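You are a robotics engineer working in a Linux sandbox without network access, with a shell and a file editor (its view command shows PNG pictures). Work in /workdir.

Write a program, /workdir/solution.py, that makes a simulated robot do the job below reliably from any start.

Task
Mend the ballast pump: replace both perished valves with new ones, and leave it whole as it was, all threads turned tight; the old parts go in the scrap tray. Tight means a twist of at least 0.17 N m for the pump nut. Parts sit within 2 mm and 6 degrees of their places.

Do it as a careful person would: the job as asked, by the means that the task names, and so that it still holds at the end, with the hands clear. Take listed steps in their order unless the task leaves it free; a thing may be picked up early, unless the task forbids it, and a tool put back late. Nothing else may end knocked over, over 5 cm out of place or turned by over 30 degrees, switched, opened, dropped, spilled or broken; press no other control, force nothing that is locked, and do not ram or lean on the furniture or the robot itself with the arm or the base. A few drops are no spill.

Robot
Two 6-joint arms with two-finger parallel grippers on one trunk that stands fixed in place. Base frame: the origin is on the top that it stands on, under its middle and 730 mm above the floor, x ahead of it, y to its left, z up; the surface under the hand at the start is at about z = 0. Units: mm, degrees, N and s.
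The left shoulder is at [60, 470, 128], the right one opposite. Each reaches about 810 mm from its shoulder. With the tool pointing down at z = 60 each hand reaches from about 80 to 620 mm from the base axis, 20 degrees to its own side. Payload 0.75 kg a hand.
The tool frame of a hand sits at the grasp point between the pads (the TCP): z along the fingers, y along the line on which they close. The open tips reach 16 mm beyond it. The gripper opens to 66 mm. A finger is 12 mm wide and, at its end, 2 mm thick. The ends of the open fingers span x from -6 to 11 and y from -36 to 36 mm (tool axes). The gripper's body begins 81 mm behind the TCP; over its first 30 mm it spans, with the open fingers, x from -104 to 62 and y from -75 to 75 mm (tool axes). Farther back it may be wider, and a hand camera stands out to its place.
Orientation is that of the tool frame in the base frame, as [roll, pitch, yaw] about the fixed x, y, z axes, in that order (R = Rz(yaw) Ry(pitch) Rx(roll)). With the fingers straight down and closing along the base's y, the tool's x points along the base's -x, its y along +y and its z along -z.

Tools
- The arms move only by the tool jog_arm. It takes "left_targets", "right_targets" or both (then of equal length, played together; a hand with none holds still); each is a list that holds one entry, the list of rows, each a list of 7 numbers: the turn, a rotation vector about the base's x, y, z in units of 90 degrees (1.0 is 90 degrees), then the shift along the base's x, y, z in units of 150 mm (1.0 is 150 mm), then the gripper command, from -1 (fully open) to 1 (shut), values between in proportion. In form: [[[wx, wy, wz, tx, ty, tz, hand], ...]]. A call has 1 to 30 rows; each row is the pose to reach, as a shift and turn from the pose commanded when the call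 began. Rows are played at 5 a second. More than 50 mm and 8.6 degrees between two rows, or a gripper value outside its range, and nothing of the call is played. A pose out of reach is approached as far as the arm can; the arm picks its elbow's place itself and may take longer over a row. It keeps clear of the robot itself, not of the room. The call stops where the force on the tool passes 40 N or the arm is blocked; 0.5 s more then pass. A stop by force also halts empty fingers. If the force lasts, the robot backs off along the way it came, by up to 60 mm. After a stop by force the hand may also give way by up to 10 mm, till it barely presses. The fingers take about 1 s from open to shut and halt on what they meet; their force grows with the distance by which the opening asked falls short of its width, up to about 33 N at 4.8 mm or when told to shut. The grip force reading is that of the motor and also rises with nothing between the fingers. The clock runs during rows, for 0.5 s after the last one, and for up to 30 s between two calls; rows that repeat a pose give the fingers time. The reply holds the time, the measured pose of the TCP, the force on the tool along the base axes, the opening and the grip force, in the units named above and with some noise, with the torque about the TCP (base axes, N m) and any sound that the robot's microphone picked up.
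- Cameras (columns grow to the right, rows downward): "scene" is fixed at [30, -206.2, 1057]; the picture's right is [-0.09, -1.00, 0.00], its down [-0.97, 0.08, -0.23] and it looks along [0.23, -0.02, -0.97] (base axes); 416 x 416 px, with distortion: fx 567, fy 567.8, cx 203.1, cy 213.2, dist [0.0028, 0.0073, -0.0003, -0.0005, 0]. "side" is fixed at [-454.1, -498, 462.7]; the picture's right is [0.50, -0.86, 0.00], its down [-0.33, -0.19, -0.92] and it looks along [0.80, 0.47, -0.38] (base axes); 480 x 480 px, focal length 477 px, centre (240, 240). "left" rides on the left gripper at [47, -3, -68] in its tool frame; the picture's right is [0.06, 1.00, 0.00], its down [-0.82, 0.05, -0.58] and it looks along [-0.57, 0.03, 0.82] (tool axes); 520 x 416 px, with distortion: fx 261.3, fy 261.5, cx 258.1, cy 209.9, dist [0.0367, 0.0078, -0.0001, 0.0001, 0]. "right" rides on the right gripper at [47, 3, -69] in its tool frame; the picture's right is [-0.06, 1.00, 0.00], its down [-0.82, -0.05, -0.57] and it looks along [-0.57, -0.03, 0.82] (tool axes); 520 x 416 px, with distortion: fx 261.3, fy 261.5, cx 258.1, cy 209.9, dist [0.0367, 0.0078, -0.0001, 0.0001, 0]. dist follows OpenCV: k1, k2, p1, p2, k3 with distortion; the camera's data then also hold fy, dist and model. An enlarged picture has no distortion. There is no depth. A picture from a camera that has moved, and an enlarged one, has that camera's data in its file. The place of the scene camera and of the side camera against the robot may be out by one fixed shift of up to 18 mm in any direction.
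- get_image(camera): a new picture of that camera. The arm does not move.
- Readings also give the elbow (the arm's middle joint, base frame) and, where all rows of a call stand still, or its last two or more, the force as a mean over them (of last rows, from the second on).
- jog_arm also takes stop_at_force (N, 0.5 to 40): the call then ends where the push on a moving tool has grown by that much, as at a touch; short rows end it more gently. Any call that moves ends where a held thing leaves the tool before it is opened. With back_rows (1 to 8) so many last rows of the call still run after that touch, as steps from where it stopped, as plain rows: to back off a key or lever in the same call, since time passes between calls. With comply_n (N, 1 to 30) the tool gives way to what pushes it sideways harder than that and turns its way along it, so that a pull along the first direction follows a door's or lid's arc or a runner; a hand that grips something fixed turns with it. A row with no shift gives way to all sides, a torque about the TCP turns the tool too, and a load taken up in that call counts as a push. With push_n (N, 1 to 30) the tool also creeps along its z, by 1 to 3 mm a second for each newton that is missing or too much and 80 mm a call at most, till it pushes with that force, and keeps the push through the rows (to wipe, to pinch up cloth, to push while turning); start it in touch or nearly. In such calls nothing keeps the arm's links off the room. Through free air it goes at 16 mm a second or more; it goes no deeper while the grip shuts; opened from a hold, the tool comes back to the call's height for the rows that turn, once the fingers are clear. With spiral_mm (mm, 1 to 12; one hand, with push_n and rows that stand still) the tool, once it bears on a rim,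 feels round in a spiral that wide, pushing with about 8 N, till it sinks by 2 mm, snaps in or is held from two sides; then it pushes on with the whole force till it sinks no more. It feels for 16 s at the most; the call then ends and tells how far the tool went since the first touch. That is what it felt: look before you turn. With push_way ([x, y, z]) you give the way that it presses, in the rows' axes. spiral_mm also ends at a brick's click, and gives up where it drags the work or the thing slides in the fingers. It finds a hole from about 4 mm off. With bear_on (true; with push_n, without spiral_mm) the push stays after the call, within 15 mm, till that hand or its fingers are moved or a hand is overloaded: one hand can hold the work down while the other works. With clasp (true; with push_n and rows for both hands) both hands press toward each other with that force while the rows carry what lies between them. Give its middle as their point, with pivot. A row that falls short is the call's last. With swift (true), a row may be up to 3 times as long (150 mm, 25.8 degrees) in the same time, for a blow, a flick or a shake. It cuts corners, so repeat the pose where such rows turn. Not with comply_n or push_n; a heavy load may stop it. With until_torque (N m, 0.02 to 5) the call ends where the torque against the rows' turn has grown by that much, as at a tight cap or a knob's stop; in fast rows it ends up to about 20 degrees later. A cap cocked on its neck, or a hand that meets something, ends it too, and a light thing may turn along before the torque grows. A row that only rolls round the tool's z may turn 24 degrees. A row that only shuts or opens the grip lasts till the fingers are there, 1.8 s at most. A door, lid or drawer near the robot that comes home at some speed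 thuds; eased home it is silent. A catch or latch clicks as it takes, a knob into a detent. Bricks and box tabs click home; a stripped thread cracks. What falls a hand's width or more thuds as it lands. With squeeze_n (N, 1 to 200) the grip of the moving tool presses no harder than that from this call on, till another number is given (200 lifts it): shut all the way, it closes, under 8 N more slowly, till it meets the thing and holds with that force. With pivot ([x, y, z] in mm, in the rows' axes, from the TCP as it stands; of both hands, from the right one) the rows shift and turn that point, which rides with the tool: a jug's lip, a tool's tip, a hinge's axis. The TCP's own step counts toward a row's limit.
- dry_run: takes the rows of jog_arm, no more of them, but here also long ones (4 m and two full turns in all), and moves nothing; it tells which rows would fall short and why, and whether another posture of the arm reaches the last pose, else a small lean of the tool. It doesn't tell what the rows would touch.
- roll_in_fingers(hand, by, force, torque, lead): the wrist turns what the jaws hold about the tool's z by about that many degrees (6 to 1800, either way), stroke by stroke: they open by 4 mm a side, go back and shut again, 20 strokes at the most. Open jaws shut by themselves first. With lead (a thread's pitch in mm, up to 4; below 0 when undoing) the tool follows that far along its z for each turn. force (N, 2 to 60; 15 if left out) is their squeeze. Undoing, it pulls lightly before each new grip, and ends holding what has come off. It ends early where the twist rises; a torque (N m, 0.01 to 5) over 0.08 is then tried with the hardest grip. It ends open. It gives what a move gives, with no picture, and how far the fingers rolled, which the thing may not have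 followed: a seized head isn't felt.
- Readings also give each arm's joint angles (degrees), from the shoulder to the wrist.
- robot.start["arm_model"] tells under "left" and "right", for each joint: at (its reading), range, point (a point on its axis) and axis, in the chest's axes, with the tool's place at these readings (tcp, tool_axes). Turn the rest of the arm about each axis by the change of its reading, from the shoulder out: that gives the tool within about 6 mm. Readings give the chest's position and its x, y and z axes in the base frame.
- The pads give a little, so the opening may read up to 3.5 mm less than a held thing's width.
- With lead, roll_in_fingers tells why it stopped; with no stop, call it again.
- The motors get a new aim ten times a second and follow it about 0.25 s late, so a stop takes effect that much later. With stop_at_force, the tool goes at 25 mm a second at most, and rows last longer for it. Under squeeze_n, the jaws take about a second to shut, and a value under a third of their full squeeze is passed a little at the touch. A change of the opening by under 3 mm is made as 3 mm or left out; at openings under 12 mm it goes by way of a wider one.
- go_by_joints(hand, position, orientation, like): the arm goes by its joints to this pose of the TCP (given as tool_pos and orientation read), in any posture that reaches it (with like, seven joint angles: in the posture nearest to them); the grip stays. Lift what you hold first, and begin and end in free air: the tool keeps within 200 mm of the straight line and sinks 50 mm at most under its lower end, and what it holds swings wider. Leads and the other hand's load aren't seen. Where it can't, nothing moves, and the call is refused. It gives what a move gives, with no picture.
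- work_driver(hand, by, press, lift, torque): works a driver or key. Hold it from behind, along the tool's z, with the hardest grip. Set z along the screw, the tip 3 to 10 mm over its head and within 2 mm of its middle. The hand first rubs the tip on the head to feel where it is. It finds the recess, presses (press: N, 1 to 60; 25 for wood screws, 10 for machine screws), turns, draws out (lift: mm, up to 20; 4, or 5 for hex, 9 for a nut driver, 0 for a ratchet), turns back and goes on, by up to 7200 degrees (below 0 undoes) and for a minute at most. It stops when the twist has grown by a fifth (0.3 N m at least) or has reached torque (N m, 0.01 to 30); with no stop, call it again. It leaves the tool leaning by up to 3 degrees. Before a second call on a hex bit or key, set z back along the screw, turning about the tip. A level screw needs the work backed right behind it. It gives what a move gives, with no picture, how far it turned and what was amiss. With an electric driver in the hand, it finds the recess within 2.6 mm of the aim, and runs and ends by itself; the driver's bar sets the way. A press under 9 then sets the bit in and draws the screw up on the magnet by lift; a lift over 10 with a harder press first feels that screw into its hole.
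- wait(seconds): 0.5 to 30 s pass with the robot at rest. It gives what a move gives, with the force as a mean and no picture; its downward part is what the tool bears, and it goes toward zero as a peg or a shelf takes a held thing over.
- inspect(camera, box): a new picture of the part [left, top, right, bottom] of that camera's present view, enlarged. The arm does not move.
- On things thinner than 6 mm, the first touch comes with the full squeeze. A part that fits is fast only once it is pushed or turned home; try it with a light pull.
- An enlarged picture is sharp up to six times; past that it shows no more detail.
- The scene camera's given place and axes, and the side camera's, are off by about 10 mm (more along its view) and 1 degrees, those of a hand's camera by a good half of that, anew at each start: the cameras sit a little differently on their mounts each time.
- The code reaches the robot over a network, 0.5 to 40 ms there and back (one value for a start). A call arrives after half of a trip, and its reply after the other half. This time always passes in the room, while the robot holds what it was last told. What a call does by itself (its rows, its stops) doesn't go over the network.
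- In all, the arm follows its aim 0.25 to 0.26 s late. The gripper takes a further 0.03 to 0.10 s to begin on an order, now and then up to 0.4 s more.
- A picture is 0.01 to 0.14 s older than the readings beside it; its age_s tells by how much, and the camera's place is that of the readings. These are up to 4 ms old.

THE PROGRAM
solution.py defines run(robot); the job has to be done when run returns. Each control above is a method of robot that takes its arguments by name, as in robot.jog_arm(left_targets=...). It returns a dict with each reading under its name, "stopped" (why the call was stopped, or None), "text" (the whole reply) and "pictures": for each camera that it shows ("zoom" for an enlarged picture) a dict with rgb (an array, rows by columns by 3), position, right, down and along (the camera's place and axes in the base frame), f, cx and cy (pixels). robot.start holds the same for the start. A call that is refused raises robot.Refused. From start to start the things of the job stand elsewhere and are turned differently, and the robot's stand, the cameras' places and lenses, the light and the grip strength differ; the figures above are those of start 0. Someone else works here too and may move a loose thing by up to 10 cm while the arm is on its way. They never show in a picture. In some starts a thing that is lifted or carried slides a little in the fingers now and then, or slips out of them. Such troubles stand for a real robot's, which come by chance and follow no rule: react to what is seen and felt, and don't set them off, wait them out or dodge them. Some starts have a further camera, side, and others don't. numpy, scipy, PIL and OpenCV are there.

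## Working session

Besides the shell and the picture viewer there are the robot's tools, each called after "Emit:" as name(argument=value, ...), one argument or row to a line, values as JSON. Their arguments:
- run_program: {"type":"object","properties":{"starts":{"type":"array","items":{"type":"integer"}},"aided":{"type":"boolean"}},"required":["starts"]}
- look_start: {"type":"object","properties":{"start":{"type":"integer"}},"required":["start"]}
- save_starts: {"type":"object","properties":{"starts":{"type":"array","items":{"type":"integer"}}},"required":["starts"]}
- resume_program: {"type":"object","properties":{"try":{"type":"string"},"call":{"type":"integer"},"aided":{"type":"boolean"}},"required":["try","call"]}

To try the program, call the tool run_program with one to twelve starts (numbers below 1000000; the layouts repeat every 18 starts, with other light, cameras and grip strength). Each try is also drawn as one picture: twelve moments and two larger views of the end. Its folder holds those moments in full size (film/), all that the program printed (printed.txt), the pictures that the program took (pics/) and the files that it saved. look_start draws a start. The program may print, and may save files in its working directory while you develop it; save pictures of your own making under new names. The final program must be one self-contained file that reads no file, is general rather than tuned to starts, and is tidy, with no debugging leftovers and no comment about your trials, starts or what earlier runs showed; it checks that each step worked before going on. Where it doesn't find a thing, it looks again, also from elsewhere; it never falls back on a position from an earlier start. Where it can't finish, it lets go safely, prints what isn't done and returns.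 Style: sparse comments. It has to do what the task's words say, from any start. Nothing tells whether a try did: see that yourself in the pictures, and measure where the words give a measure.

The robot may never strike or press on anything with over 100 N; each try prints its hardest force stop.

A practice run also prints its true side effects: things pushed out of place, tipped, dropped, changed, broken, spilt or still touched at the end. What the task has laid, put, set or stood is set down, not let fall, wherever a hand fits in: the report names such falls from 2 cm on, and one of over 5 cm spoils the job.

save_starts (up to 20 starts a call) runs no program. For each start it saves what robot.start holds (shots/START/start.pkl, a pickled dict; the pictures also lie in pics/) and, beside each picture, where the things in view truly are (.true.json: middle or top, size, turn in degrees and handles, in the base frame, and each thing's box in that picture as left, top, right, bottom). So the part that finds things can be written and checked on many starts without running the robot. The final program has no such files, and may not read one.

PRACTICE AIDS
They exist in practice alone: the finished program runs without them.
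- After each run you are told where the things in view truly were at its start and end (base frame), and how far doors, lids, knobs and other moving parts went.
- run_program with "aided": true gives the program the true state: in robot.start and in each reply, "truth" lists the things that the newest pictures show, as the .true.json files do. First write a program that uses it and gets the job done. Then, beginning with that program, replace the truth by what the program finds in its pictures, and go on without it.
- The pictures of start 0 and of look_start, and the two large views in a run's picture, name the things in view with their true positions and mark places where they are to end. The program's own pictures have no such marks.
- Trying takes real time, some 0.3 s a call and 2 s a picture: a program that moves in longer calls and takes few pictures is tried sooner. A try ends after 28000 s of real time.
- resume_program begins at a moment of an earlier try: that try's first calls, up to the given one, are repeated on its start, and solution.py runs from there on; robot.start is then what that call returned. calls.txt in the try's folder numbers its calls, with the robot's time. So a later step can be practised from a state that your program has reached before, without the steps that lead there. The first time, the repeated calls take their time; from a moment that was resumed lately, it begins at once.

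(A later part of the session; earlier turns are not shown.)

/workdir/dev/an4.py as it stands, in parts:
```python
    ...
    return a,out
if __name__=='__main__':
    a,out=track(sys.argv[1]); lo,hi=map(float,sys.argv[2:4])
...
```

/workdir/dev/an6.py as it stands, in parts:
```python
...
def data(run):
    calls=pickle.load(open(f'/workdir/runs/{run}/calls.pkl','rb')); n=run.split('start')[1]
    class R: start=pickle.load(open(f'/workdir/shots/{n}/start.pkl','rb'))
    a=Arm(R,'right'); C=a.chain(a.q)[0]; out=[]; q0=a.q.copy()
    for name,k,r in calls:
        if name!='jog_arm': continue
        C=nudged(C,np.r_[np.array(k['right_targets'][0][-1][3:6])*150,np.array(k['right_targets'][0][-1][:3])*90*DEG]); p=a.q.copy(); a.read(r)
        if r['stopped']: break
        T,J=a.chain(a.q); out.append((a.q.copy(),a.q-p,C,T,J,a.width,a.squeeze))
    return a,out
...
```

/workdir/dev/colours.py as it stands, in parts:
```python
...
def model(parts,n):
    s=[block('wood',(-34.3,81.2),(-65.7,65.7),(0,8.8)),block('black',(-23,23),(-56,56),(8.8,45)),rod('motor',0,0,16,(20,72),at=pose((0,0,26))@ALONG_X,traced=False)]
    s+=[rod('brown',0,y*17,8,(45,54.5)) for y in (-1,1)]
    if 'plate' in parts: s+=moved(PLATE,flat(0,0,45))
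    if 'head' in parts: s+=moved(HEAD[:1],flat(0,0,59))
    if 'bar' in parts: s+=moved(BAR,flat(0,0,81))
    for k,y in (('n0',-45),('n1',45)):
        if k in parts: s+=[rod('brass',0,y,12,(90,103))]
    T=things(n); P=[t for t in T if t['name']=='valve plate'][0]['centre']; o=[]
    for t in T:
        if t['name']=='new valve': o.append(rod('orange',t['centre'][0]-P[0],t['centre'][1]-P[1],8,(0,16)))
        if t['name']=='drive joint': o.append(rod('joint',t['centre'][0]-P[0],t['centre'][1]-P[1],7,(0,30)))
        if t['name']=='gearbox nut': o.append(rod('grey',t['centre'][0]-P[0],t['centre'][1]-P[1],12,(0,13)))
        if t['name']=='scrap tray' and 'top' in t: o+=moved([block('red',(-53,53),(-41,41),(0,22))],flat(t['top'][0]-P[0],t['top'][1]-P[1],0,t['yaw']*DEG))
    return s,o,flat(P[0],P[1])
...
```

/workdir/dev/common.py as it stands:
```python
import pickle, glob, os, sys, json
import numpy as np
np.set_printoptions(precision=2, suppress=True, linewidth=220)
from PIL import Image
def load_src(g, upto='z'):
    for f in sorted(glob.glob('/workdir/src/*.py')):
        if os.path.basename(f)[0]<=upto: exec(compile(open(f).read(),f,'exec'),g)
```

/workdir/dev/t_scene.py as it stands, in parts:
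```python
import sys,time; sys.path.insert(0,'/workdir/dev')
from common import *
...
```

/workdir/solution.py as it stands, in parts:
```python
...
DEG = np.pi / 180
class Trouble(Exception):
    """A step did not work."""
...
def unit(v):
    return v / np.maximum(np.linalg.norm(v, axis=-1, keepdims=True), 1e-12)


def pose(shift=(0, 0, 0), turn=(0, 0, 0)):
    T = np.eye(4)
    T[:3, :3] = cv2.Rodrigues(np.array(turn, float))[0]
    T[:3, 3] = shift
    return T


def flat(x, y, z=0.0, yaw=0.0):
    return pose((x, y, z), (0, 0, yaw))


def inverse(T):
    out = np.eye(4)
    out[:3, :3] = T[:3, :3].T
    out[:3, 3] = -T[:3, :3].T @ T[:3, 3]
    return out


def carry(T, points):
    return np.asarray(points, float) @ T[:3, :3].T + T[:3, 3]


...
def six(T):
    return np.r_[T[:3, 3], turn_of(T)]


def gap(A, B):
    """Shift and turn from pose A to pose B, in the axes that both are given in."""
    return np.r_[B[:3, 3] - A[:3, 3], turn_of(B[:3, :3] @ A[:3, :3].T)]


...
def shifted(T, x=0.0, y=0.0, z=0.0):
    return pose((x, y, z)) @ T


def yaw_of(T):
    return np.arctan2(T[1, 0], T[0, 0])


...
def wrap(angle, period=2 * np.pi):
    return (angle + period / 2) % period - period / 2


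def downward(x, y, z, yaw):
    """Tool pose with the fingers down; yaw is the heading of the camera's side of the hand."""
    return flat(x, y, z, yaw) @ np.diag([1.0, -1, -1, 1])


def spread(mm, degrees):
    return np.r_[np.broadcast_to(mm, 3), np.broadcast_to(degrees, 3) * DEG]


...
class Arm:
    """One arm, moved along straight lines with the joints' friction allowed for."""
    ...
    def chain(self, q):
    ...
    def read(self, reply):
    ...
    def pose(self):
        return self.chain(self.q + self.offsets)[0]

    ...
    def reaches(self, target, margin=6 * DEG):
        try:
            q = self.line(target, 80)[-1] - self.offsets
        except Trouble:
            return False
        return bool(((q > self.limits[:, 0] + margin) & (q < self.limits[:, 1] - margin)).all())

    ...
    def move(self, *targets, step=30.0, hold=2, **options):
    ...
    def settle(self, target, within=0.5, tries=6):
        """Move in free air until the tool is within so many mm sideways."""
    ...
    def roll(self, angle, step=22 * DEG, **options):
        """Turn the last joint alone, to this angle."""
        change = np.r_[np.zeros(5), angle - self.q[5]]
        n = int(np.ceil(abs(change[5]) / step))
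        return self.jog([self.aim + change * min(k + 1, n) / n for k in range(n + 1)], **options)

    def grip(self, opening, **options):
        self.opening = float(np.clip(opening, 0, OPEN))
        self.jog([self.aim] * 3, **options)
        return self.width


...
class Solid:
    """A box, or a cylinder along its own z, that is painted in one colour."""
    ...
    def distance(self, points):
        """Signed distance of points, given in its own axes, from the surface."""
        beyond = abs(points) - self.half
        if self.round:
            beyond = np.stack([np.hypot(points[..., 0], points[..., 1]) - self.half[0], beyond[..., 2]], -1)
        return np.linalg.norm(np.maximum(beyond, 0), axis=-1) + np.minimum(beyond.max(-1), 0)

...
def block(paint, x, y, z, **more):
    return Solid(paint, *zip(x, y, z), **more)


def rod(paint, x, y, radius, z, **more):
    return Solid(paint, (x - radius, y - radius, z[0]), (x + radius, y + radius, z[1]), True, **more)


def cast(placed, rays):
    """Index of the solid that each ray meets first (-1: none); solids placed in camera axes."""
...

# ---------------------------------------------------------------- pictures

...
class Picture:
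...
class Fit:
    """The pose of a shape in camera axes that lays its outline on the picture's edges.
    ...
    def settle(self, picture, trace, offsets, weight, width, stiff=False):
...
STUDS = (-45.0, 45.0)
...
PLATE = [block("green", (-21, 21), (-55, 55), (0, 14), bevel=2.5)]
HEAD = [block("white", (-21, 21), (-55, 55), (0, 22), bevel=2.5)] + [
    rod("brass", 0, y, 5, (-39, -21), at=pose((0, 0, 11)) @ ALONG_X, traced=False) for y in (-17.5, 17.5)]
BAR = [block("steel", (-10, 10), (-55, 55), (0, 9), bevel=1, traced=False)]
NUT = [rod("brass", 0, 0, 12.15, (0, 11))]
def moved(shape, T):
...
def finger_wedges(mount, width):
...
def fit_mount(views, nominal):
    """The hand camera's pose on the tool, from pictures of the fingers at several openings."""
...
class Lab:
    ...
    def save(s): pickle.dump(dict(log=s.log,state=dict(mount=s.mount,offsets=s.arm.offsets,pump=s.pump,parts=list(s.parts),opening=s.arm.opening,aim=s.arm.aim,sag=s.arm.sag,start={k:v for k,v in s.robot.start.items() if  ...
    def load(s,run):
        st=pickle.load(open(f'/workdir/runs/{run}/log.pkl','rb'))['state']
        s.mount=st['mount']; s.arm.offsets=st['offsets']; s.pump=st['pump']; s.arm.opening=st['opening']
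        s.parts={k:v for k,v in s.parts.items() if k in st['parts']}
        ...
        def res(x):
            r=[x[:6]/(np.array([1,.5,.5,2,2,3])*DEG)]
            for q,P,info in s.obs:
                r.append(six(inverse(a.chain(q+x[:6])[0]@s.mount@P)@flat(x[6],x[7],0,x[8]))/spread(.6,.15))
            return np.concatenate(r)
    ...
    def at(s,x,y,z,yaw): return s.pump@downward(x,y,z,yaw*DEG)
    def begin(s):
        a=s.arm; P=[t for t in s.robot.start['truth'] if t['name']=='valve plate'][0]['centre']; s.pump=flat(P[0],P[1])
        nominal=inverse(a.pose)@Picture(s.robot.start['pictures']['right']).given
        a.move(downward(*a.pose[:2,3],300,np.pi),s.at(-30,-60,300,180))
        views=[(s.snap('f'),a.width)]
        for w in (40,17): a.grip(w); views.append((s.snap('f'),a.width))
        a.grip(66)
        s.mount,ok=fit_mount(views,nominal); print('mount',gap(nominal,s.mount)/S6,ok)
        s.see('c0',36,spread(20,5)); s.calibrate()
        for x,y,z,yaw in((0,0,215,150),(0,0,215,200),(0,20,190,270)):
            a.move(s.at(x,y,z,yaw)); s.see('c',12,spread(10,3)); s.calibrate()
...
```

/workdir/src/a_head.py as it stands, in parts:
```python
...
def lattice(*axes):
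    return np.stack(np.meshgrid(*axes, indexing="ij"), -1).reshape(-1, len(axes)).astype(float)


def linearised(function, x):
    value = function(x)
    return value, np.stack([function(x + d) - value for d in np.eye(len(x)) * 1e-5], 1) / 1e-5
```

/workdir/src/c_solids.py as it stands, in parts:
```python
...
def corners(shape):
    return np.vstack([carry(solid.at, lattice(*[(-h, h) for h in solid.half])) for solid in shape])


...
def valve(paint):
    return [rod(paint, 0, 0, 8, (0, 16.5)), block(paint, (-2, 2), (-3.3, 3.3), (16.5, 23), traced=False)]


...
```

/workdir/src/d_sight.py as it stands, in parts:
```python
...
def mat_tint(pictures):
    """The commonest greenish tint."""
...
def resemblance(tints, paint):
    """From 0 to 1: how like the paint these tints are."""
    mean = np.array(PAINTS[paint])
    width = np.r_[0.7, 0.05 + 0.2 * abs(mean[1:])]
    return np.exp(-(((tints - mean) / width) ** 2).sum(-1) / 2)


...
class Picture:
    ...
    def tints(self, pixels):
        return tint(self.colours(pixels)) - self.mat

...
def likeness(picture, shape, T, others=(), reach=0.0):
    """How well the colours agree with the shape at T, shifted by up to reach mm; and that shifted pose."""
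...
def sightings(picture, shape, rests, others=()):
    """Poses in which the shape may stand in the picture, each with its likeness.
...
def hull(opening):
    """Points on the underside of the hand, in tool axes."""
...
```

```bash
cd /workdir && cat > src/e_room.py <<'E'


class Eye:
    """The hand camera; its pictures are placed by the arm's joint angles."""

    def __init__(self, robot, arm):
        self.robot, self.arm = robot, arm
        self.mount = inverse(arm.pose) @ Picture(robot.start["pictures"][arm.side]).camera
        self.mat = np.zeros(3)

    def look(self, box=None):
        side = self.arm.side
        if box is None:
            picture = Picture(self.robot.get_image(camera=side)["pictures"][side])
        else:
            picture = Picture(self.robot.inspect(camera=side, box=box)["pictures"]["zoom"])
        picture.q, picture.width = self.arm.q, self.arm.width
        return self.register(picture)

    def register(self, picture):
        picture.camera = self.arm.chain(picture.q + self.arm.offsets)[0] @ self.mount
        picture.wedges, picture.mat = finger_wedges(self.mount, picture.width), self.mat
        return picture

    def calibrate(self, views, guess):
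        """Find the joints' offsets, and the pose of a thing on the bench, from views of that thing.

        A view holds the joint angles and the thing's pose in the camera's axes."""
        def misses(x):
            rows = [x[:6] / (np.array([1, 0.5, 0.5, 2, 2, 3]) * DEG)]
            for q, seen in views:
                found = self.arm.chain(q + x[:6])[0] @ self.mount @ seen
                noise = spread(0.6, 0.15) * max(1, np.linalg.norm(seen[:3, 3]) / 280) ** 2
                rows.append(six(inverse(found) @ flat(x[6], x[7], 0, x[8])) / noise)
            return np.concatenate(rows)

        x = np.r_[self.arm.offsets, guess[:2, 3], yaw_of(guess)]
        for turn in range(8):
            miss, slope = linearised(misses, x)
            weight = 1 / np.sqrt(1 + (miss / 3) ** 2 * (turn > 1))
            x = x - np.linalg.lstsq(slope * weight[:, None], miss * weight, rcond=None)[0]
        self.arm.offsets = x[:6]
        return flat(x[6], x[7], 0, x[8])


# ---------------------------------------------------------------- the bench

class Bench:
    """A map of the bare mat. Elsewhere stands something unknown, the taller the wider it is."""

    CELL = 4.0

    def __init__(self):
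        axes = np.arange(-140, 560, self.CELL), np.arange(-520, 200, self.CELL)
        self.cells = lattice(*axes, [0]).reshape(*map(len, axes), 3)
        self.bare = np.zeros(self.cells.shape[:2], bool)
        self.edge = np.zeros(self.bare.shape)

    def note(self, picture, known, clear_only=False):
        """Enter what the picture shows beside the known solids."""
        rays, pixels = unit(self.cells - picture.eye), picture.pixels(self.cells)
        seen = picture.clear(pixels, 8) & (rays[..., 2] < -0.6)
        grown = [Solid(s.paint, s.half + 5, s.at, s.round) for s in known]
        seen[seen] = cast(grown, picture.eye, rays[seen]) < 0
        mat = resemblance(picture.tints(pixels), "mat") > 0.12
        self.bare = self.bare | seen & mat if clear_only else np.where(seen, mat, self.bare)
        self.bare |= np.min([distance(known, self.cells + (0, 0, z)) for z in (5, 70)], 0) < 12
        taken = cv2.morphologyEx((~self.bare).astype(np.uint8), cv2.MORPH_OPEN, np.ones((3, 3)))
        outside, inside = (cv2.distanceTransform(mask, cv2.DIST_L2, 5) for mask in (1 - taken, taken))
        self.edge = np.clip(outside - inside, -100, 100) * self.CELL

    def sample(self, field, points):
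        index = np.rint((points[..., :2] - self.cells[0, 0, :2]) / self.CELL).astype(int)
        return field[np.clip(index[..., 0], 0, len(field) - 1), np.clip(index[..., 1], 0, field.shape[1] - 1)]

    def clearance(self, points, known):
        edge = self.sample(self.edge, points)
        unknown = np.maximum(edge, 0.58 * (points[..., 2] - 25 + 1.4 * edge))
        return np.minimum(unknown, distance(known, points))

    def room_for(self, points, yaws, places, known):
        """The least clearance of the points when turned by each yaw and moved to each place."""
        least, levels = np.inf, points[:, 2].round()
        for z in np.unique(levels):
            field = self.clearance(self.cells + (0, 0, z), known)
            turned = np.array([carry(flat(0, 0, 0, yaw), points[levels == z]) for yaw in yaws])
            least = np.minimum(least, self.sample(field, turned[:, None] + places[:, None]).min(-1))
        return least


# ---------------------------------------------------------------- the parts

PAD = 3.3


class Part:
    """A loose thing. It rests on the "bench", on the "pump" or in the "hand"; at is its pose there.

    seat is its pose on the pump, grip the height of the TCP over its base, width what the
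    shut fingers read on it and entry the height of its base where it meets stud or socket."""

    def __init__(self, name, shape, seat=None, grip=0.0, width=0.0, entry=STUD_TOP, pad=PAD):
        self.name, self.shape, self.seat = name, shape, seat
        self.grip, self.width, self.entry, self.pad = grip, width, entry, pad
        self.round = shape[0].round
        self.on, self.at = "pump", seat
        self.spot = self.frame = None

    @property
    def opening(self):
        return self.width + (12 if self.round else 16)

    def grasp(self, heading):
        """The tool's pose on the part, in the part's axes."""
        return downward(-self.pad * np.cos(heading), -self.pad * np.sin(heading), self.grip, heading)

    def footprint(self):
        box = corners(self.shape)
        return lattice(*[np.linspace(low, high, int((high - low) / 10) + 2)
                         for low, high in zip(box.min(0)[:2], box.max(0)[:2])], [6])
E
cat > src/f_job.py <<'E'


# ---------------------------------------------------------------- the job

TRAVEL = 155.0
ACROSS = -90 * DEG
STROKE = 160 * DEG
LEAD = 0.89
ON_BENCH = spread((8, 8, 0.7), (0.3, 0.3, 10))
ON_PUMP = spread((3, 3, 1), (0.2, 0.2, 1))
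IN_HAND = spread((4, 0.3, 4), (0.3, 6, 0.3))


class Job:
    def __init__(self, robot):
        self.robot, self.arm = robot, Arm(robot, "right")
        self.eye, self.bench = Eye(robot, self.arm), Bench()
        self.pump = np.eye(4)
        self.nuts = [Part("nut", NUT, flat(0, y, 90), 19, 23.1, pad=0) for y in STUDS]
        self.stack = [Part("valve plate", PLATE, flat(0, 0, 45), 19, 41.3),
                      Part("pump head", HEAD, flat(0, 0, 59), 21, 41.3),
                      Part("clamp bar", BAR, flat(0, 0, 81), 18, 18.8)]
        self.old, self.new = ([Part(name, valve(paint), flat(0, y, 38), 24.5, 15, BODY_TOP) for y in SOCKETS]
                              for name, paint in (("perished valve", "brown"), ("new valve", "orange")))
        self.tray = Part("scrap tray", TRAY)
        self.parts = [*self.old, *self.stack, *self.nuts, *self.new, self.tray]
        for part in (*self.new, self.tray):
            part.on = None

    def steps(self):
        yield "find the pump, the new valves and the tray", self.survey, ()
        for part in (*self.nuts, *self.stack[::-1]):
            yield f"take off the {part.name}", self.remove, (part,)
        for part in self.old:
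            yield f"scrap a {part.name}", self.transfer, (part, self.scrap)
        for part in self.new:
            yield f"fit a {part.name}", self.transfer, (part, self.mount)
            yield f"line up a {part.name}", self.line_up, (part,)
        for part in (*self.stack, *self.nuts):
            yield f"put back the {part.name}", self.transfer, (part, self.mount)
        for part in self.nuts:
            yield "tighten a nut", self.tighten, (part,)

    # What is where

    def where(self, part):
        return {"bench": np.eye(4), "pump": self.pump, "hand": self.arm.pose}[part.on] @ part.at

    def assembly(self):
        return PUMP + [solid for part in self.parts if part.on == "pump" for solid in moved(part.shape, part.at)]

    def loose(self, but=()):
        return [solid for part in self.parts if part.on in ("bench", "hand") and part not in but
                for solid in moved(part.shape, self.where(part))]

    def solids(self, *but):
        seated = [solid for part in self.parts if part.on == "pump" and part not in but
                  for solid in moved(part.shape, self.where(part))]
        return ROBOT + moved(PUMP, self.pump) + seated + self.loose(but)

    # Moving about

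    def go(self, *targets, **options):
        stopped = self.arm.move(*targets, **options)
        if stopped:
            raise Trouble(f"the arm was stopped: {stopped}")

    def rise(self, height=TRAVEL):
        here = self.arm.pose
        if here[2, 3] < height - 8:
            self.go(shifted(here, z=height - here[2, 3]), step=12, hold=1)

    def travel(self, target):
        self.rise()
        self.go(shifted(target, z=max(TRAVEL - target[2, 3], 0)))
        if target[2, 3] < TRAVEL:
            self.go(target, step=15)

    def lower(self, target, heights, push=7.0):
        """Go down through these heights over target till something bears; the height reached."""
        for height in heights:
            stopped = self.arm.move(shifted(target, z=height), step=4, free=False)
            if stopped or self.arm.force[2] > 4 + push:
                break
        return self.arm.pose[2, 3] - target[2, 3]

    # Looking

    def survey(self):
        arm, eye = self.arm, self.eye
        left = Arm(self.robot, "left")
        if left.pose[1, 3] < 330:
            x, y, z = left.pose[:3, 3]
            left.move(downward(x, y, max(z, 300), np.pi), downward(300, 450, max(z, 300), np.pi))
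        scene = Picture(self.robot.get_image(camera="scene")["pictures"]["scene"])
        scene.mat = mat_tint([scene])
        pictures = list(self.overview())
        eye.mat = mat_tint(pictures)
        eye.mount = fit_mount(pictures, arm.width, eye.mount)
        views = [self.find_pump([scene, *map(eye.register, pictures)])]
        for x, y, z, heading in ((0, 0, 215, 150), (0, 0, 215, 200), (0, 20, 190, 270), (0, 0, 190, 315)):
            self.pump = eye.calibrate(views, self.pump)
            target = self.pump @ downward(x, y, z, heading * DEG)
            if arm.reaches(target):
                self.go(target)
                pictures.append(eye.look())
                views += self.pump_views(pictures[-1:], spread(10, 3), 12)
        if len(views) < 3:
            raise Trouble("the pump is not seen clearly")
        self.pump = eye.calibrate(views, self.pump)
        views += self.pump_views(map(eye.register, pictures[:-3]), spread(3, 1), 8)
        self.pump = eye.calibrate(views, self.pump)
        pictures = list(map(eye.register, pictures))
        for part in (self.tray, *self.new):
            if not self.spot_in(part, pictures):
                self.search(part)
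        for picture in pictures:
            self.bench.note(picture, self.solids(), clear_only=True)

    def overview(self):
        self.rise(250)
        for x, y in ((370, -290), (260, -290), (140, -290), (20, -210), (140, -70), (260, -70), (370, -70)):
            target = downward(x, y, 250, np.pi)
            if self.arm.reaches(target):
                self.go(target)
                yield self.eye.look()

    def find_pump(self, pictures):
        def best(pictures):
            rests = [flat(0, 0, 0, yaw * DEG) for yaw in range(0, 360, 15)]
            found = [seen for picture in pictures for seen in sightings(picture, self.assembly(), rests)]
            return [T for _, T in sorted(found, key=lambda seen: -seen[0])[:4]]

        for rough in best(pictures[:1]) + best(pictures[1:]):
            target = downward(rough[0, 3] - 10, rough[1, 3], 280, np.pi)
            if self.arm.reaches(target):
                self.go(target)
                picture = self.eye.look()
                for self.pump in best([picture]):
                    for view in self.pump_views([picture], spread(20, 5), 20):
                        return view
        raise Trouble("the pump is not found")

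    def pump_views(self, pictures, slack, reach):
        fits = [(picture, Fit(picture, self.assembly(), self.pump, slack, reach=reach)) for picture in pictures]
        return [(picture.q, inverse(picture.camera) @ fit.pose) for picture, fit in fits
                if fit.share > 0.55 and fit.count > 80]

    def see_pump(self):
        """Correct the pump's place for the arm's present posture."""
        picture = self.eye.look()
        fit = Fit(picture, self.assembly(), self.pump, ON_PUMP, self.loose())
        if fit.share < 0.45 or fit.count < 30:
            raise Trouble("the pump does not look as it should")
        self.pump = fit.pose
        return picture

    def measure(self, part, picture, guess, slack=ON_BENCH, reach=8):
        """The part's pose near guess, or None where the picture does not show it there."""
        others = self.solids(part)
        fit = Fit(picture, part.shape, guess, slack, others, reach)
        if fit.share > 0.5 and fit.count >= 10 and likeness(picture, part.shape, fit.pose, others)[0] > 0.1:
            return fit.pose
        return None

    def spot_in(self, part, pictures):
        """Look for the part on the bench in these pictures."""
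        start = 0.0 if part.at is None else yaw_of(part.at)
        rests = [flat(0, 0, 0, start + yaw * DEG) for yaw in ([0] if part.round else range(-90, 90, 10))]
        if part.shape is HEAD:
            rests += [rest @ flat(0, 0, 0, np.pi) for rest in rests]
        others = self.solids(part)
        found = [(score, T, picture) for picture in pictures for score, T in sightings(picture, part.shape, rests)
                 if score > 0.1 and distance(others, carry(T, [0, 0, 6])) > 4]
        for _, T, picture in sorted(found, key=lambda seen: -seen[0])[:5]:
            T = self.measure(part, picture, T)
            if T is not None:
                part.on, part.at = "bench", flat(*T[:2, 3], 0, yaw_of(T))
                return True
        return False

    def search(self, part):
        if not any(self.spot_in(part, [picture]) for picture in self.overview()):
            raise Trouble(f"the {part.name} is not found")

    def locate(self, part):
        """Measure a part on the bench from here; whether it still lay about where it was."""
        picture, before = self.eye.look(), part.at
        T = self.measure(part, picture, flat(*before[:2, 3], 0, yaw_of(before)))
        if T is not None:
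            part.at = flat(*T[:3, 3], yaw_of(T))
        elif not self.spot_in(part, [picture]):
            self.rise(250)
            if not self.spot_in(part, [self.eye.look()]):
                self.search(part)
            return False
        self.bench.note(picture, self.solids(), clear_only=True)
        return np.linalg.norm(gap(before, part.at)[:2]) < 15

    def check_hold(self, part):
        """Measure how the part sits between the pads."""
        if abs(self.arm.width - part.width) > 3:
            raise Trouble(f"the {part.name} is not in the hand")
        pads, tool = pose((part.pad, 0, 11)), self.arm.pose
        shape = moved(part.shape, inverse(pads) @ part.at)
        fit = Fit(self.eye.look(), shape, tool @ pads, IN_HAND, self.solids(part), 14)
        if fit.share < 0.4 or fit.count < 8:
            raise Trouble(f"the {part.name} is not seen in the hand")
        part.at = inverse(tool) @ fit.pose @ inverse(pads) @ part.at

    # Taking

    def best_grasp(self, part):
        T, others = self.where(part), self.solids(part)
        headings = np.arange(0, 360, 15) * DEG if part.round else (ACROSS, -ACROSS)
        if part.on == "pump":
            headings = (ACROSS, -ACROSS)
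        options = []
        for heading in headings:
            tool = T @ part.grasp(heading)
            room = self.bench.clearance(carry(tool, hull(part.opening + 2)), others).min()
            awkward = abs(wrap(yaw_of(tool) + 120 * DEG)) if part.round else abs(wrap(heading - ACROSS))
            options.append((min(room, 12) - 1.5 * awkward, heading, tool, room))
        for _, heading, tool, room in sorted(options, key=lambda option: -option[0]):
            if (room > 0 or part.on == "pump") and self.arm.reaches(tool):
                return heading
        raise Trouble(f"the hand finds no room at the {part.name}")

    def reach_for(self, part):
        """Bring the open fingers round the part; the tool's pose there."""
        arm = self.arm
        for _ in range(5):
            heading = self.best_grasp(part)
            arm.opening = part.opening
            self.travel(shifted(self.where(part) @ part.grasp(heading), z=75))
            if part.on == "pump":
                self.see_pump()
            elif not self.locate(part):
                continue
            arm.settle(shifted(self.where(part) @ part.grasp(heading), z=30), 1.0)
            if part.on == "pump":
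                self.see_pump()
            elif not self.locate(part):
                continue
            return self.descend(self.where(part) @ part.grasp(heading))
        raise Trouble(f"the {part.name} does not stay in its place")

    def descend(self, tool):
        self.arm.settle(shifted(tool, z=18), 1.0)
        if self.lower(tool, (12, 6, 0.5)) > 3:
            raise Trouble("the fingers met something")
        self.arm.settle(tool, 0.7, 4)
        return tool

    def close_on(self, part):
        width = self.arm.grip(0)
        if abs(width - part.width) > 3:
            self.arm.grip(part.opening)
            raise Trouble(f"the fingers missed the {part.name}")

    def take(self, part):
        arm = self.arm
        if part in self.nuts and part.on == "pump":
            self.unscrew(part)
        else:
            self.reach_for(part)
            self.close_on(part)
        T, tool, seated = self.where(part), arm.pose, part.on == "pump"
        held = inverse(tool) @ T
        twist = 0.0 if part.round else wrap(yaw_of(held) - ACROSS, np.pi)
        part.on, part.at = "hand", flat(held[0, 3], 0, held[2, 3], yaw_of(held) - twist) @ np.diag([1.0, -1, -1, 1])
        if seated:
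            part.frame = self.pump
        tool = T @ inverse(part.at)
        clear = part.entry - part.seat[2, 3] + 10 if seated else 10
        for height in np.arange(10, clear + 10, 10):
            self.go(shifted(tool, z=height), step=4, free=False)
            if arm.force[2] < -16:
                raise Trouble(f"the {part.name} sticks")
        self.check_hold(part)

    def transfer(self, part, put):
        self.take(part)
        put(part)

    # Putting down

    def plan_spot(self, part, places, known):
        """The place nearest the pump that leaves room for the part and the hand."""
        yaws = np.arange(-180, 180, 30) * DEG
        grasp = part.grasp(ACROSS)
        points = np.vstack([part.footprint(), carry(grasp, hull(part.opening + 2))])
        room = self.bench.room_for(points + (0, 0, places[0, 2]), yaws, places * (1, 1, 0), known)
        cost = np.linalg.norm(places - self.pump[:3, 3], axis=1) / 25 + abs(wrap(yaws + 30 * DEG))[:, None]
        score = np.where(room > 3, np.minimum(room, 20) - cost, -np.inf)
        for k in np.argsort(-score, None)[:400]:
            turn, place = np.unravel_index(k, score.shape)
            T = flat(*places[place], yaws[turn])
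            if np.isfinite(score[turn, place]) and self.arm.reaches(T @ grasp, 15 * DEG):
                return T
        raise Trouble(f"there is no room for the {part.name}")

    def plan_parking(self, parts):
        """Share out the bare mat, the big parts first, and keep the new valves within reach."""
        known = self.solids(*[part for part in self.parts if part.on == "hand"])
        known += [rod("mat", *part.at[:2, 3], 24, (0, 24)) for part in self.new if part.on == "bench"]
        places = lattice(np.arange(-36, 430, 12), np.arange(-400, 30, 12), [0])
        for part in sorted(parts, key=lambda part: -len(part.footprint())):
            part.spot = self.plan_spot(part, places, known)
            reach = part.opening / 2 + 6
            known += moved([*part.shape, block("mat", (-reach, reach), (-8, 8), (0, 20))], part.spot)

    def spot_is_bare(self, part):
        self.bench.note(self.eye.look(), self.solids())
        return self.bench.clearance(carry(part.spot, part.footprint()), self.solids(part)).min() > 2

    def remove(self, part):
        waiting = [other for other in (*self.nuts, *self.stack) if other.on == "pump"]
        for _ in range(4):
            if part.spot is None:
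                self.plan_parking(waiting)
            self.travel(shifted(part.spot @ part.grasp(ACROSS), z=150))
            if self.spot_is_bare(part):
                break
            part.spot = None
        self.transfer(part, self.park)

    def set_down(self, part, T):
        """Stand the held part at T, which is turned about the vertical to suit the grip, and let go."""
        grasp = inverse(part.at)
        turn = ACROSS - yaw_of(grasp)
        T = T @ flat(0, 0, 0, turn if part.round else turn - wrap(turn, np.pi))
        self.travel(shifted(T @ grasp, z=45))
        self.check_hold(part)
        tool = T @ inverse(part.at)
        self.arm.settle(shifted(tool, z=28), 1.5)
        if self.lower(tool, (20, 12, 6, 2, 0, -2, -4), push=4) > 4:
            raise Trouble(f"something lies under the {part.name}")
        self.let_go(part, "bench", flat(*self.where(part)[:2, 3], T[2, 3], yaw_of(self.where(part))))

    def let_go(self, part, on, at):
        self.arm.grip(part.opening)
        part.on, part.at = on, at
        self.go(shifted(self.arm.pose, z=30), step=6)

    def park(self, part):
        self.set_down(part, part.spot)

    def scrap(self, part):
        tray = self.tray
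        for _ in range(4):
            places = carry(flat(*tray.at[:2, 3], 4, yaw_of(tray.at)), lattice((-20, 20), (-8, 0, 8), [0]))
            walls = self.solids(part, tray) + moved(TRAY[1:], tray.at)
            T = self.plan_spot(part, places, walls)
            self.travel(shifted(T @ part.grasp(ACROSS), z=140))
            if self.locate(tray):
                self.set_down(part, T)
                return
        raise Trouble("the tray does not stay in its place")

    # The pump

    def mount(self, part):
        arm = self.arm
        self.pump = part.frame if part.frame is not None else self.old[self.new.index(part)].frame
        depth = part.entry - part.seat[2, 3]

        def tool(x=0.0, y=0.0):
            grasp = inverse(part.at)
            turn = ACROSS - yaw_of(grasp) if part.round else 0.0
            if part in self.nuts:
                turn += self.wound_back()
            return self.pump @ pose((x, y, 0)) @ part.seat @ flat(0, 0, 0, turn) @ grasp

        self.travel(shifted(tool(), z=depth + 25))
        for x, y in ((0, 0), (0, 0), (1, 0), (-1, 0), (0, 1), (0, -1), (1, 1), (-1, -1), (1, -1), (-1, 1)):
            arm.settle(shifted(tool(x, y), z=depth + 12), 1.0)
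            self.check_hold(part)
            arm.settle(shifted(tool(x, y), z=depth + 4), 0.4, 12)
            if self.lower(tool(x, y), (depth, depth - 3, depth - 6)) < depth - 2.5:
                break
        else:
            raise Trouble(f"the {part.name} does not go on")
        if part in self.nuts:
            return self.run_down(part)
        if self.lower(tool(), [*np.arange(depth - 10, 2, -6), 1, -1, -3]) > 1.5:
            raise Trouble(f"the {part.name} does not go home")
        self.let_go(part, "pump", part.seat)
        self.see_pump()

    def line_up(self, part):
        pass

    # The nuts

    def wound_back(self):
        """The turn from ACROSS at which the wrist has a whole stroke of tightening before it."""
        swing = np.arctan2(*(self.pump[:2, 3] - self.arm.points[0, :2])[::-1])
        return swing + np.pi + STROKE - 12 * DEG - ACROSS - yaw_of(self.pump)

    def over(self, nut):
        T = self.where(nut)
        return T @ nut.grasp(yaw_of(inverse(T) @ self.arm.pose))

    def reach_nut(self, nut, start):
        arm = self.arm
        arm.opening = nut.opening
        self.travel(self.where(nut) @ flat(0, 0, 28) @ nut.grasp(-120 * DEG))
        self.see_pump()
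        arm.roll(start)
        self.descend(self.over(nut))

    def stroke(self, nut, start, **options):
        """Take a new grip with the wrist at start and turn the nut as far as the wrist goes."""
        arm = self.arm
        if abs(arm.q[5] - start) > 30 * DEG:
            arm.grip(nut.opening)
            arm.roll(start)
        arm.settle(self.over(nut), 0.7, 4)
        self.close_on(nut)
        stopped = arm.roll(-start, **options)
        nut.at = shifted(nut.at, z=LEAD * np.sign(start))
        return stopped

    def unscrew(self, nut):
        self.reach_nut(nut, STROKE)
        while nut.at[2, 3] < 97.5:
            if self.stroke(nut, STROKE):
                raise Trouble("the nut does not turn")
        nut.at = shifted(nut.at, z=-1)

    def run_down(self, nut):
        pass

    def tighten(self, nut):
        pass


def run(robot):
    job = Job(robot)
    for _, step, arguments in job.steps():
        step(*arguments)
E
cat > dev/wrap.py <<'E'


# ======================================================================= dev wrapper
import pickle, time, sys, traceback, os
np.set_printoptions(precision=2, suppress=True, linewidth=220)
S6=np.array([1,1,1,DEG,DEG,DEG])
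_out=open(globals().get('LOGNAME','log.txt'),'w')
def say(*a): print(*a,file=_out,flush=True)
def fm(v,n=1): return '['+' '.join(f'{x:.{n}f}' for x in np.ravel(v))+']'
def pf(T): return fm(T[:3,3])+' t'+fm(T[:2,2]/DEG)+' y%.1f'%(yaw_of(T)/DEG)
_J=[None]; _depth=[0]
class Proxy:
    def __init__(s,robot): s.r=robot; s.start=robot.start; s.Refused=robot.Refused; s.n=0; s.truth=None; s.f=None if hasattr(robot,'replay') else open('calls.pkl','wb'); s.keep(('start',{},robot.start))
    def keep(s,c):
        if s.f is None: return
        r=dict(c[2]); r['pictures']={k:{**v,'rgb':cv2.imencode('.png',np.asarray(v['rgb'],np.uint8))[1]} for k,v in r.get('pictures',{}).items()}
        pickle.dump((c[0],c[1],r),s.f); s.f.flush()
    def __getattr__(s,name):
        def f(**k):
            r=getattr(s.r,name)(**k); s.n+=1; s.keep((name,k,r)); s.truth=r.get('truth') or s.truth
            t=r.get('text','')
            for l in t.split('\n'):
                if any(w in l.lower() for w in('sound','click','thud','crack','heard','short','reach')): say('   !!',l[:200])
            return r
        return f
def _truth(name):
    j=_J[0]; return [(t['centre'],t['yaw'],t['tilt']) for t in (j.robot.truth or []) if name in t['name'] and 'centre' in t and 'gearbox' not in t['name']]
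_jog=Arm.jog
def _logjog(s,aims,**o):
    r=_jog(s,aims,**o); j=_J[0]
    if j is not None and s is j.arm:
        P=inverse(j.pump); want=s.chain(aims[-1]+s.sag+s.offsets)[0]
        say('  '*_depth[0]+f'#{j.robot.n} {s.reply.get("time")}s',pf(P@s.pose),'j6 %.1f/%.1f'%(s.q[5]/DEG,aims[-1][5]/DEG),'F',fm(s.force),'M',fm(s.moment,2),'w',s.width,s.squeeze,o or '',r or '')
    return r
Arm.jog=_logjog
_fit=Fit.__init__
def _logfit(s,picture,shape,guess,slack,others=(),reach=8):
    _fit(s,picture,shape,guess,slack,others,reach); j=_J[0]
    say('  '*_depth[0]+f'fit #{j.robot.n if j else 0} {shape[0].paint} share %.2f n %d'%(s.share,s.count),'d',fm(six(inverse(guess)@s.pose)/S6),'at',pf(s.pose))
    if 'ONFIT' in globals(): ONFIT(s,picture,shape,others)
Fit.__init__=_logfit
def _traced(name,f):
    def g(s,*a,**k):
        say('  '*_depth[0]+'>',name,*[x.name for x in a if isinstance(x,Part)]); _depth[0]+=1; t=time.process_time()
        try:
            r=f(s,*a,**k)
            for x in a:
                if isinstance(x,Part) and x.on: say('  '*_depth[0]+'=',name,x.name,x.on,pf(x.at),r if isinstance(r,(bool,np.bool_,float)) else '','cpu %.1f'%(time.process_time()-t),_truth(x.name) if name in('locate','let_go','check_hold','spot_in','stroke') else '')
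            return r
        except Trouble as e: say('  '*_depth[0]+'TROUBLE in',name,e); raise
        finally: _depth[0]-=1
    return g
for _n,_f in list(vars(Job).items()):
    if callable(_f) and _n[0]!='_' and _n not in('steps','where','assembly','loose','solids','go','rise','over','overview','wound_back','travel','pump_views'): setattr(Job,_n,_traced(_n,_f))
class _P(pickle.Pickler):
    def persistent_id(s,o):
        if isinstance(o,Proxy): return 'robot'
        if isinstance(o,type) and globals().get(o.__name__) is o and o.__name__!='Rotation': return 'c'+o.__name__
        for n in('PLATE','HEAD','BAR','NUT','TRAY'):
            if o is globals()[n]: return 'c'+n
def load_job(path,robot):
    class U(pickle.Unpickler):
        def persistent_load(s,i): return robot if i=='robot' else globals()[i[1:]]
    return U(open(path,'rb')).load()
def run(robot):
    robot=Proxy(robot); first=0; res=globals().get('RESUME'); status='ok'
    if res:
        job,n=load_job(f'/workdir/runs/{res[0]}/step{res[1]}.pkl',robot); first=res[1]; robot.n=n
    else: job=Job(robot)
    _J[0]=job
    try:
        for k,(text,step,args) in enumerate(job.steps()):
            if k<first: continue
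            if k>=globals().get('LAST',99): break
            if robot.f: _P(open(f'step{k}.pkl','wb')).dump((job,robot.n))
            say(f'==== STEP {k} at call {robot.n}: {text}')
            step(*args)
            if k==0: say('mount',pf(job.eye.mount),'offsets',fm(job.arm.offsets/DEG,2),'pump',pf(job.pump))
        if robot.f: _P(open(f'step{k if k>=globals().get("LAST",99) else k+1}.pkl','wb')).dump((job,robot.n))
        if 'EXTRA' in globals(): EXTRA(job)
    except Exception as e:
        status=f'step {k} {type(e).__name__}: {e}'; say(traceback.format_exc())
        if hasattr(robot.r,'replay'): raise
        job.eye.look(); robot.get_image(camera='scene')
    say('END',status); print('END',status)
E
cat > mk.sh <<'E'
#!/bin/bash
# mk.sh [extra python lines...] : dev build ; mk.sh final : final build
cd /workdir
if [ "$1" = final ]; then cat src/*.py > solution.py; else { cat src/*.py dev/wrap.py; for a in "$@"; do if [ -f "$a" ]; then cat "$a"; else echo "$a"; fi; done; } > solution.py; fi
python3 -c "import ast;ast.parse(open('solution.py').read())"
E
cat > dev/replay.py <<'E'
"""python3 dev/replay.py RUN [step] [last] : run the current source on a logged try"""
import sys; sys.path.insert(0,'/workdir/dev')
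from common import *
import cv2
def load_calls(run):
    f=open(f'/workdir/runs/{run}/calls.pkl','rb'); C=[]
    while True:
        try: C.append(pickle.load(f))
        except EOFError: return C
def decoded(r): return {**r,'pictures':{k:{**v,'rgb':cv2.imdecode(v['rgb'],1)} for k,v in r['pictures'].items()}}
class Done(BaseException): pass
class Replay:
    replay=True
    class Refused(Exception): pass
    def __init__(s,run,k=0): s.C=load_calls(run); s.k=k; s.start=decoded(s.C[0][2])
    def __getattr__(s,name):
        def f(**kw):
            while True:
                s.k+=1
                if s.k>=len(s.C): raise Done('log ended')
                if s.C[s.k][0]==name: return decoded(s.C[s.k][2])
                if name=='jog_arm': s.k-=1; j=s.k; 
                if name=='jog_arm':
                    while s.C[j][0]!='jog_arm' and j>0: j-=1
                    return decoded(s.C[j][2])
        return f
def overlay(g,picture,fit,shape,path,scale=2):
    im=np.clip(picture.soft,0,255).astype(np.uint8); im=cv2.resize(im,None,fx=scale,fy=scale,interpolation=cv2.INTER_CUBIC)
    if hasattr(fit,'good') and len(fit.good)==len(fit.trace.points):
        for p,ok in zip(picture.pixels(g['carry'](fit.pose,fit.trace.points)),fit.good): cv2.circle(im,tuple(int(v) for v in p*scale),1,(0,255,0) if ok else (255,0,0),-1)
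    cv2.putText(im,'%s %.2f %d'%(shape[0].paint,fit.share,fit.count),(5,40),0,0.8,(255,255,0),2)
    Image.fromarray(im).save(path)
def setup(g):
    g['LOGNAME']='/tmp/replay.txt'; load_src(g); exec(compile(open('/workdir/dev/wrap.py').read(),'/workdir/dev/wrap.py','exec'),g)
def job_at(g,run,step):
    R=Replay(run); P=g['Proxy'](R); job,n=g['load_job'](f'/workdir/runs/{run}/step{step}.pkl',P)
    first=min(int(f[4:-4]) for f in os.listdir(f'/workdir/runs/{run}') if f.startswith('step'))
    R.base=g['load_job'](f'/workdir/runs/{run}/step{first}.pkl',P)[1]; R.k=n-R.base; P.n=n; g['_J'][0]=job
    return job,R
if __name__=='__main__':
    g=globals(); setup(g); run_=sys.argv[1]; step=int(sys.argv[2]) if len(sys.argv)>2 else 0; last=int(sys.argv[3]) if len(sys.argv)>3 else step+1
    os.system('rm -rf /tmp/fits; mkdir -p /tmp/fits'); cnt=[0]
    job,R=job_at(g,run_,step)
    def ONFIT(f,p,shape,others): cnt[0]+=1; overlay(g,p,f,shape,f'/tmp/fits/{R.k+R.base:04d}_{cnt[0]:03d}.png')
    try:
        for k,(text,fn,args) in enumerate(job.steps()):
            if step<=k<last: say('==== STEP',k,text); fn(*args)
    except (Done,Trouble) as e: print('END',e)
E
./mk.sh 'LAST=1'; wc -l solution.py
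```

```text
1335 solution.py
```

Emit:
run_program(
  starts=[0,14,17],
  aided=true,
)

```text
start 0: the program crashed; ended at 14 s after 15 calls; force stops 0; side effects: none; picture: runs/013_start0/film.png
truly, at the start (base frame, mm): new valve middle [366.0, -50.0, 12.0], turned 24.0 degrees; new valve middle [139.0, -50.0, 12.0], turned 115.0 degrees; valve plate middle [270.0, -100.0, 52.0], turned -90.0 degrees; pump head middle [262.0, -100.0, 70.0], turned -90.0 degrees; clamp bar middle [270.0, -100.0, 86.0], turned -90.0 degrees; pump nut middle [270.0, -55.0, 96.0], turned -90.0 degrees; pump nut middle [270.0, -145.0, 96.0], turned -90.0 degrees; scrap tray top [76.0, -256.0, 4.0], turned 120.0 degrees; large gear middle [290.0, 446.0, 38.0], turned -90.0 degrees; large gear middle [290.0, 524.0, 38.0], turned -90.0 degrees; gear holder middle [290.0, 485.0, 10.0], turned -90.0 degrees; beacon mast middle [322.0, -607.0, 31.0], turned -90.0 degrees; snorkel mast middle [322.0, -645.0, 34.0], turned -90.0 degrees; bronze bush middle [185.0, 350.0, 8.0], turned -90.0 degrees; periscope middle [322.0, -683.0, 45.0], turned -90.0 degrees; bearing bar middle [410.0, 290.0, 17.0], turned -90.0 degrees
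truly, at the end (base frame, mm): new valve middle [366.0, -50.0, 12.0], turned 24.0 degrees; new valve middle [139.0, -50.0, 12.0], turned 115.0 degrees; valve plate middle [270.0, -100.0, 52.0], turned -90.0 degrees; pump head middle [262.0, -100.0, 70.0], turned -90.0 degrees; clamp bar middle [270.0, -100.0, 86.0], turned -90.0 degrees; pump nut middle [270.0, -55.0, 96.0], turned -90.0 degrees; pump nut middle [270.0, -145.0, 96.0], turned -90.0 degrees; scrap tray top [76.0, -256.0, 4.0], turned 120.0 degrees; drive joint middle [380.0, 95.0, 15.0], turned -90.0 degrees; drive joint middle [325.0, 95.0, 15.0], turned -90.0 degrees; large gear middle [290.0, 446.0, 38.0], turned -90.0 degrees; large gear middle [290.0, 524.0, 38.0], turned -90.0 degrees; gearbox nut middle [257.0, 95.0, 7.0], turned -90.0 degrees; gear holder middle [290.0, 485.0, 10.0], turned -90.0 degrees; leaflet middle [563.0, -264.0, 133.0], turned -102.0 degrees; gearbox nut middle [195.0, 95.0, 7.0], turned -90.0 degrees
Traceback (most recent call last):
  File "solution.py", line 1326, in run
    step(*args)
    ~~~~^^^^^^^
  File "solution.py", line 1295, in g
    r=f(s,*a,**k)
  File "solution.py", line 906, in survey
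    eye.mount = fit_mount(pictures, arm.width, eye.mount)
                ~~~~~~~~~^^^^^^^^^^^^^^^^^^^^^^^^^^^^^^^^
  File "solution.py", line 686, in fit_mount
    raise Trouble("the fingers are not seen clearly")
<run_path>.Trouble: the fingers are not seen clearly

start 14: the program ran to its end; ended at 29 s after 25 calls; force stops 0; side effects: none; picture: runs/013_start14/film.png
truly, at the start (base frame, mm): new valve middle [150.0, -49.0, 12.0], turned -178.0 degrees; new valve middle [322.0, -277.0, 12.0], turned -178.0 degrees; valve plate middle [220.0, -100.0, 52.0], turned -90.0 degrees; pump head middle [212.0, -100.0, 70.0], turned -90.0 degrees; clamp bar middle [220.0, -100.0, 86.0], turned -90.0 degrees; pump nut middle [220.0, -55.0, 96.0], turned -90.0 degrees; pump nut middle [220.0, -145.0, 96.0], turned -90.0 degrees; scrap tray top [240.0, -296.0, 4.0], turned 79.0 degrees; large gear middle [240.0, 446.0, 38.0], turned -90.0 degrees; large gear middle [240.0, 524.0, 38.0], turned -90.0 degrees; gear holder middle [240.0, 485.0, 10.0], turned -90.0 degrees; leaflet middle [467.0, -282.0, 133.0], turned -87.0 degrees; scrap tray middle [240.0, -296.0, 11.0], turned -101.0 degrees; bearing bar middle [360.0, 290.0, 17.0], turned -90.0 degrees; beacon mast middle [272.0, -607.0, 31.0], turned -90.0 degrees; bar rest middle [360.0, 310.0, 7.0], turned -90.0 degrees
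truly, at the end (base frame, mm): new valve middle [150.0, -49.0, 12.0], turned -178.0 degrees; new valve middle [322.0, -277.0, 12.0], turned -178.0 degrees; valve plate middle [220.0, -100.0, 52.0], turned -90.0 degrees; pump head middle [212.0, -100.0, 70.0], turned -90.0 degrees; clamp bar middle [220.0, -100.0, 86.0], turned -90.0 degrees; pump nut middle [220.0, -55.0, 96.0], turned -90.0 degrees; pump nut middle [220.0, -145.0, 96.0], turned -90.0 degrees; scrap tray top [240.0, -296.0, 4.0], turned 79.0 degrees; gearbox nut middle [207.0, 95.0, 7.0], turned -90.0 degrees; drive joint middle [275.0, 95.0, 15.0], turned -90.0 degrees; scrap tray middle [240.0, -296.0, 11.0], turned -101.0 degrees; gearbox nut middle [145.0, 95.0, 7.0], turned -90.0 degrees; drive joint middle [330.0, 95.0, 15.0], turned -90.0 degrees; large gear middle [240.0, 446.0, 38.0], turned -90.0 degrees; large gear middle [240.0, 524.0, 38.0], turned -90.0 degrees; leaflet middle [467.0, -282.0, 133.0], turned -87.0 degrees
END ok

start 17: the program crashed; ended at 0 s after 0 calls; force stops 0; side effects: none; picture: runs/013_start17/film.png
truly, at the start (base frame, mm): new valve middle [377.0, 7.0, 12.0], turned -167.0 degrees; new valve middle [147.0, -21.0, 12.0], turned 47.0 degrees; valve plate middle [320.0, -100.0, 52.0], turned -90.0 degrees; pump head middle [312.0, -100.0, 70.0], turned -90.0 degrees; clamp bar middle [320.0, -100.0, 86.0], turned -90.0 degrees; pump nut middle [320.0, -55.0, 96.0], turned -90.0 degrees; pump nut middle [320.0, -145.0, 96.0], turned -90.0 degrees; scrap tray top [330.0, -255.0, 4.0], turned 66.0 degrees; drive joint middle [375.0, 95.0, 15.0], turned -90.0 degrees; gearbox nut middle [307.0, 95.0, 7.0], turned -90.0 degrees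; drive joint middle [430.0, 95.0, 15.0], turned -90.0 degrees; scrap tray middle [330.0, -255.0, 11.0], turned -114.0 degrees; gearbox nut middle [245.0, 95.0, 7.0], turned -90.0 degrees; bronze bush middle [235.0, 185.0, 8.0], turned -90.0 degrees; bronze bush middle [235.0, 240.0, 8.0], turned -90.0 degrees; leaflet middle [609.0, -201.0, 133.0], turned -79.0 degrees
truly, at the end (base frame, mm): new valve middle [377.0, 7.0, 12.0], turned -167.0 degrees; new valve middle [147.0, -21.0, 12.0], turned 47.0 degrees; valve plate middle [320.0, -100.0, 52.0], turned -90.0 degrees; pump head middle [312.0, -100.0, 70.0], turned -90.0 degrees; clamp bar middle [320.0, -100.0, 86.0], turned -90.0 degrees; pump nut middle [320.0, -55.0, 96.0], turned -90.0 degrees; pump nut middle [320.0, -145.0, 96.0], turned -90.0 degrees; scrap tray top [330.0, -255.0, 4.0], turned 66.0 degrees; drive joint middle [375.0, 95.0, 15.0], turned -90.0 degrees; gearbox nut middle [307.0, 95.0, 7.0], turned -90.0 degrees; drive joint middle [430.0, 95.0, 15.0], turned -90.0 degrees; scrap tray middle [330.0, -255.0, 11.0], turned -114.0 degrees; gearbox nut middle [245.0, 95.0, 7.0], turned -90.0 degrees; bronze bush middle [235.0, 185.0, 8.0], turned -90.0 degrees; bronze bush middle [235.0, 240.0, 8.0], turned -90.0 degrees; leaflet middle [609.0, -201.0, 133.0], turned -79.0 degrees
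Traceback (most recent call last):
  File "solution.py", line 1326, in run
    step(*args)
    ~~~~^^^^^^^
  File "solution.py", line 1295, in g
    r=f(s,*a,**k)
  File "solution.py", line 901, in survey
    left.move(downward(x, y, max(z, 300), np.pi), downward(300, 450, max(z, 300), np.pi))
    ~~~~~~~~~^^^^^^^^^^^^^^^^^^^^^^^^^^^^^^^^^^^^^^^^^^^^^^^^^^^^^^^^^^^^^^^^^^^^^^^^^^^^
  File "solution.py", line 218, in move
    way += self.line(target, step, way[-1] if way else None)
           ~~~~~~~~~^^^^^^^^^^^^^^^^^^^^^^^^^^^^^^^^^^^^^^^^
  File "solution.py", line 178, in line
    q = self.solve(nudged(nudged(start, np.r_[0, 0, 0, 0, 0, spin * share]), rest * share), q)
  File "solution.py", line 144, in solve
    raise Trouble("a pose is out of reach")
<run_path>.Trouble: a pose is out of reach
```

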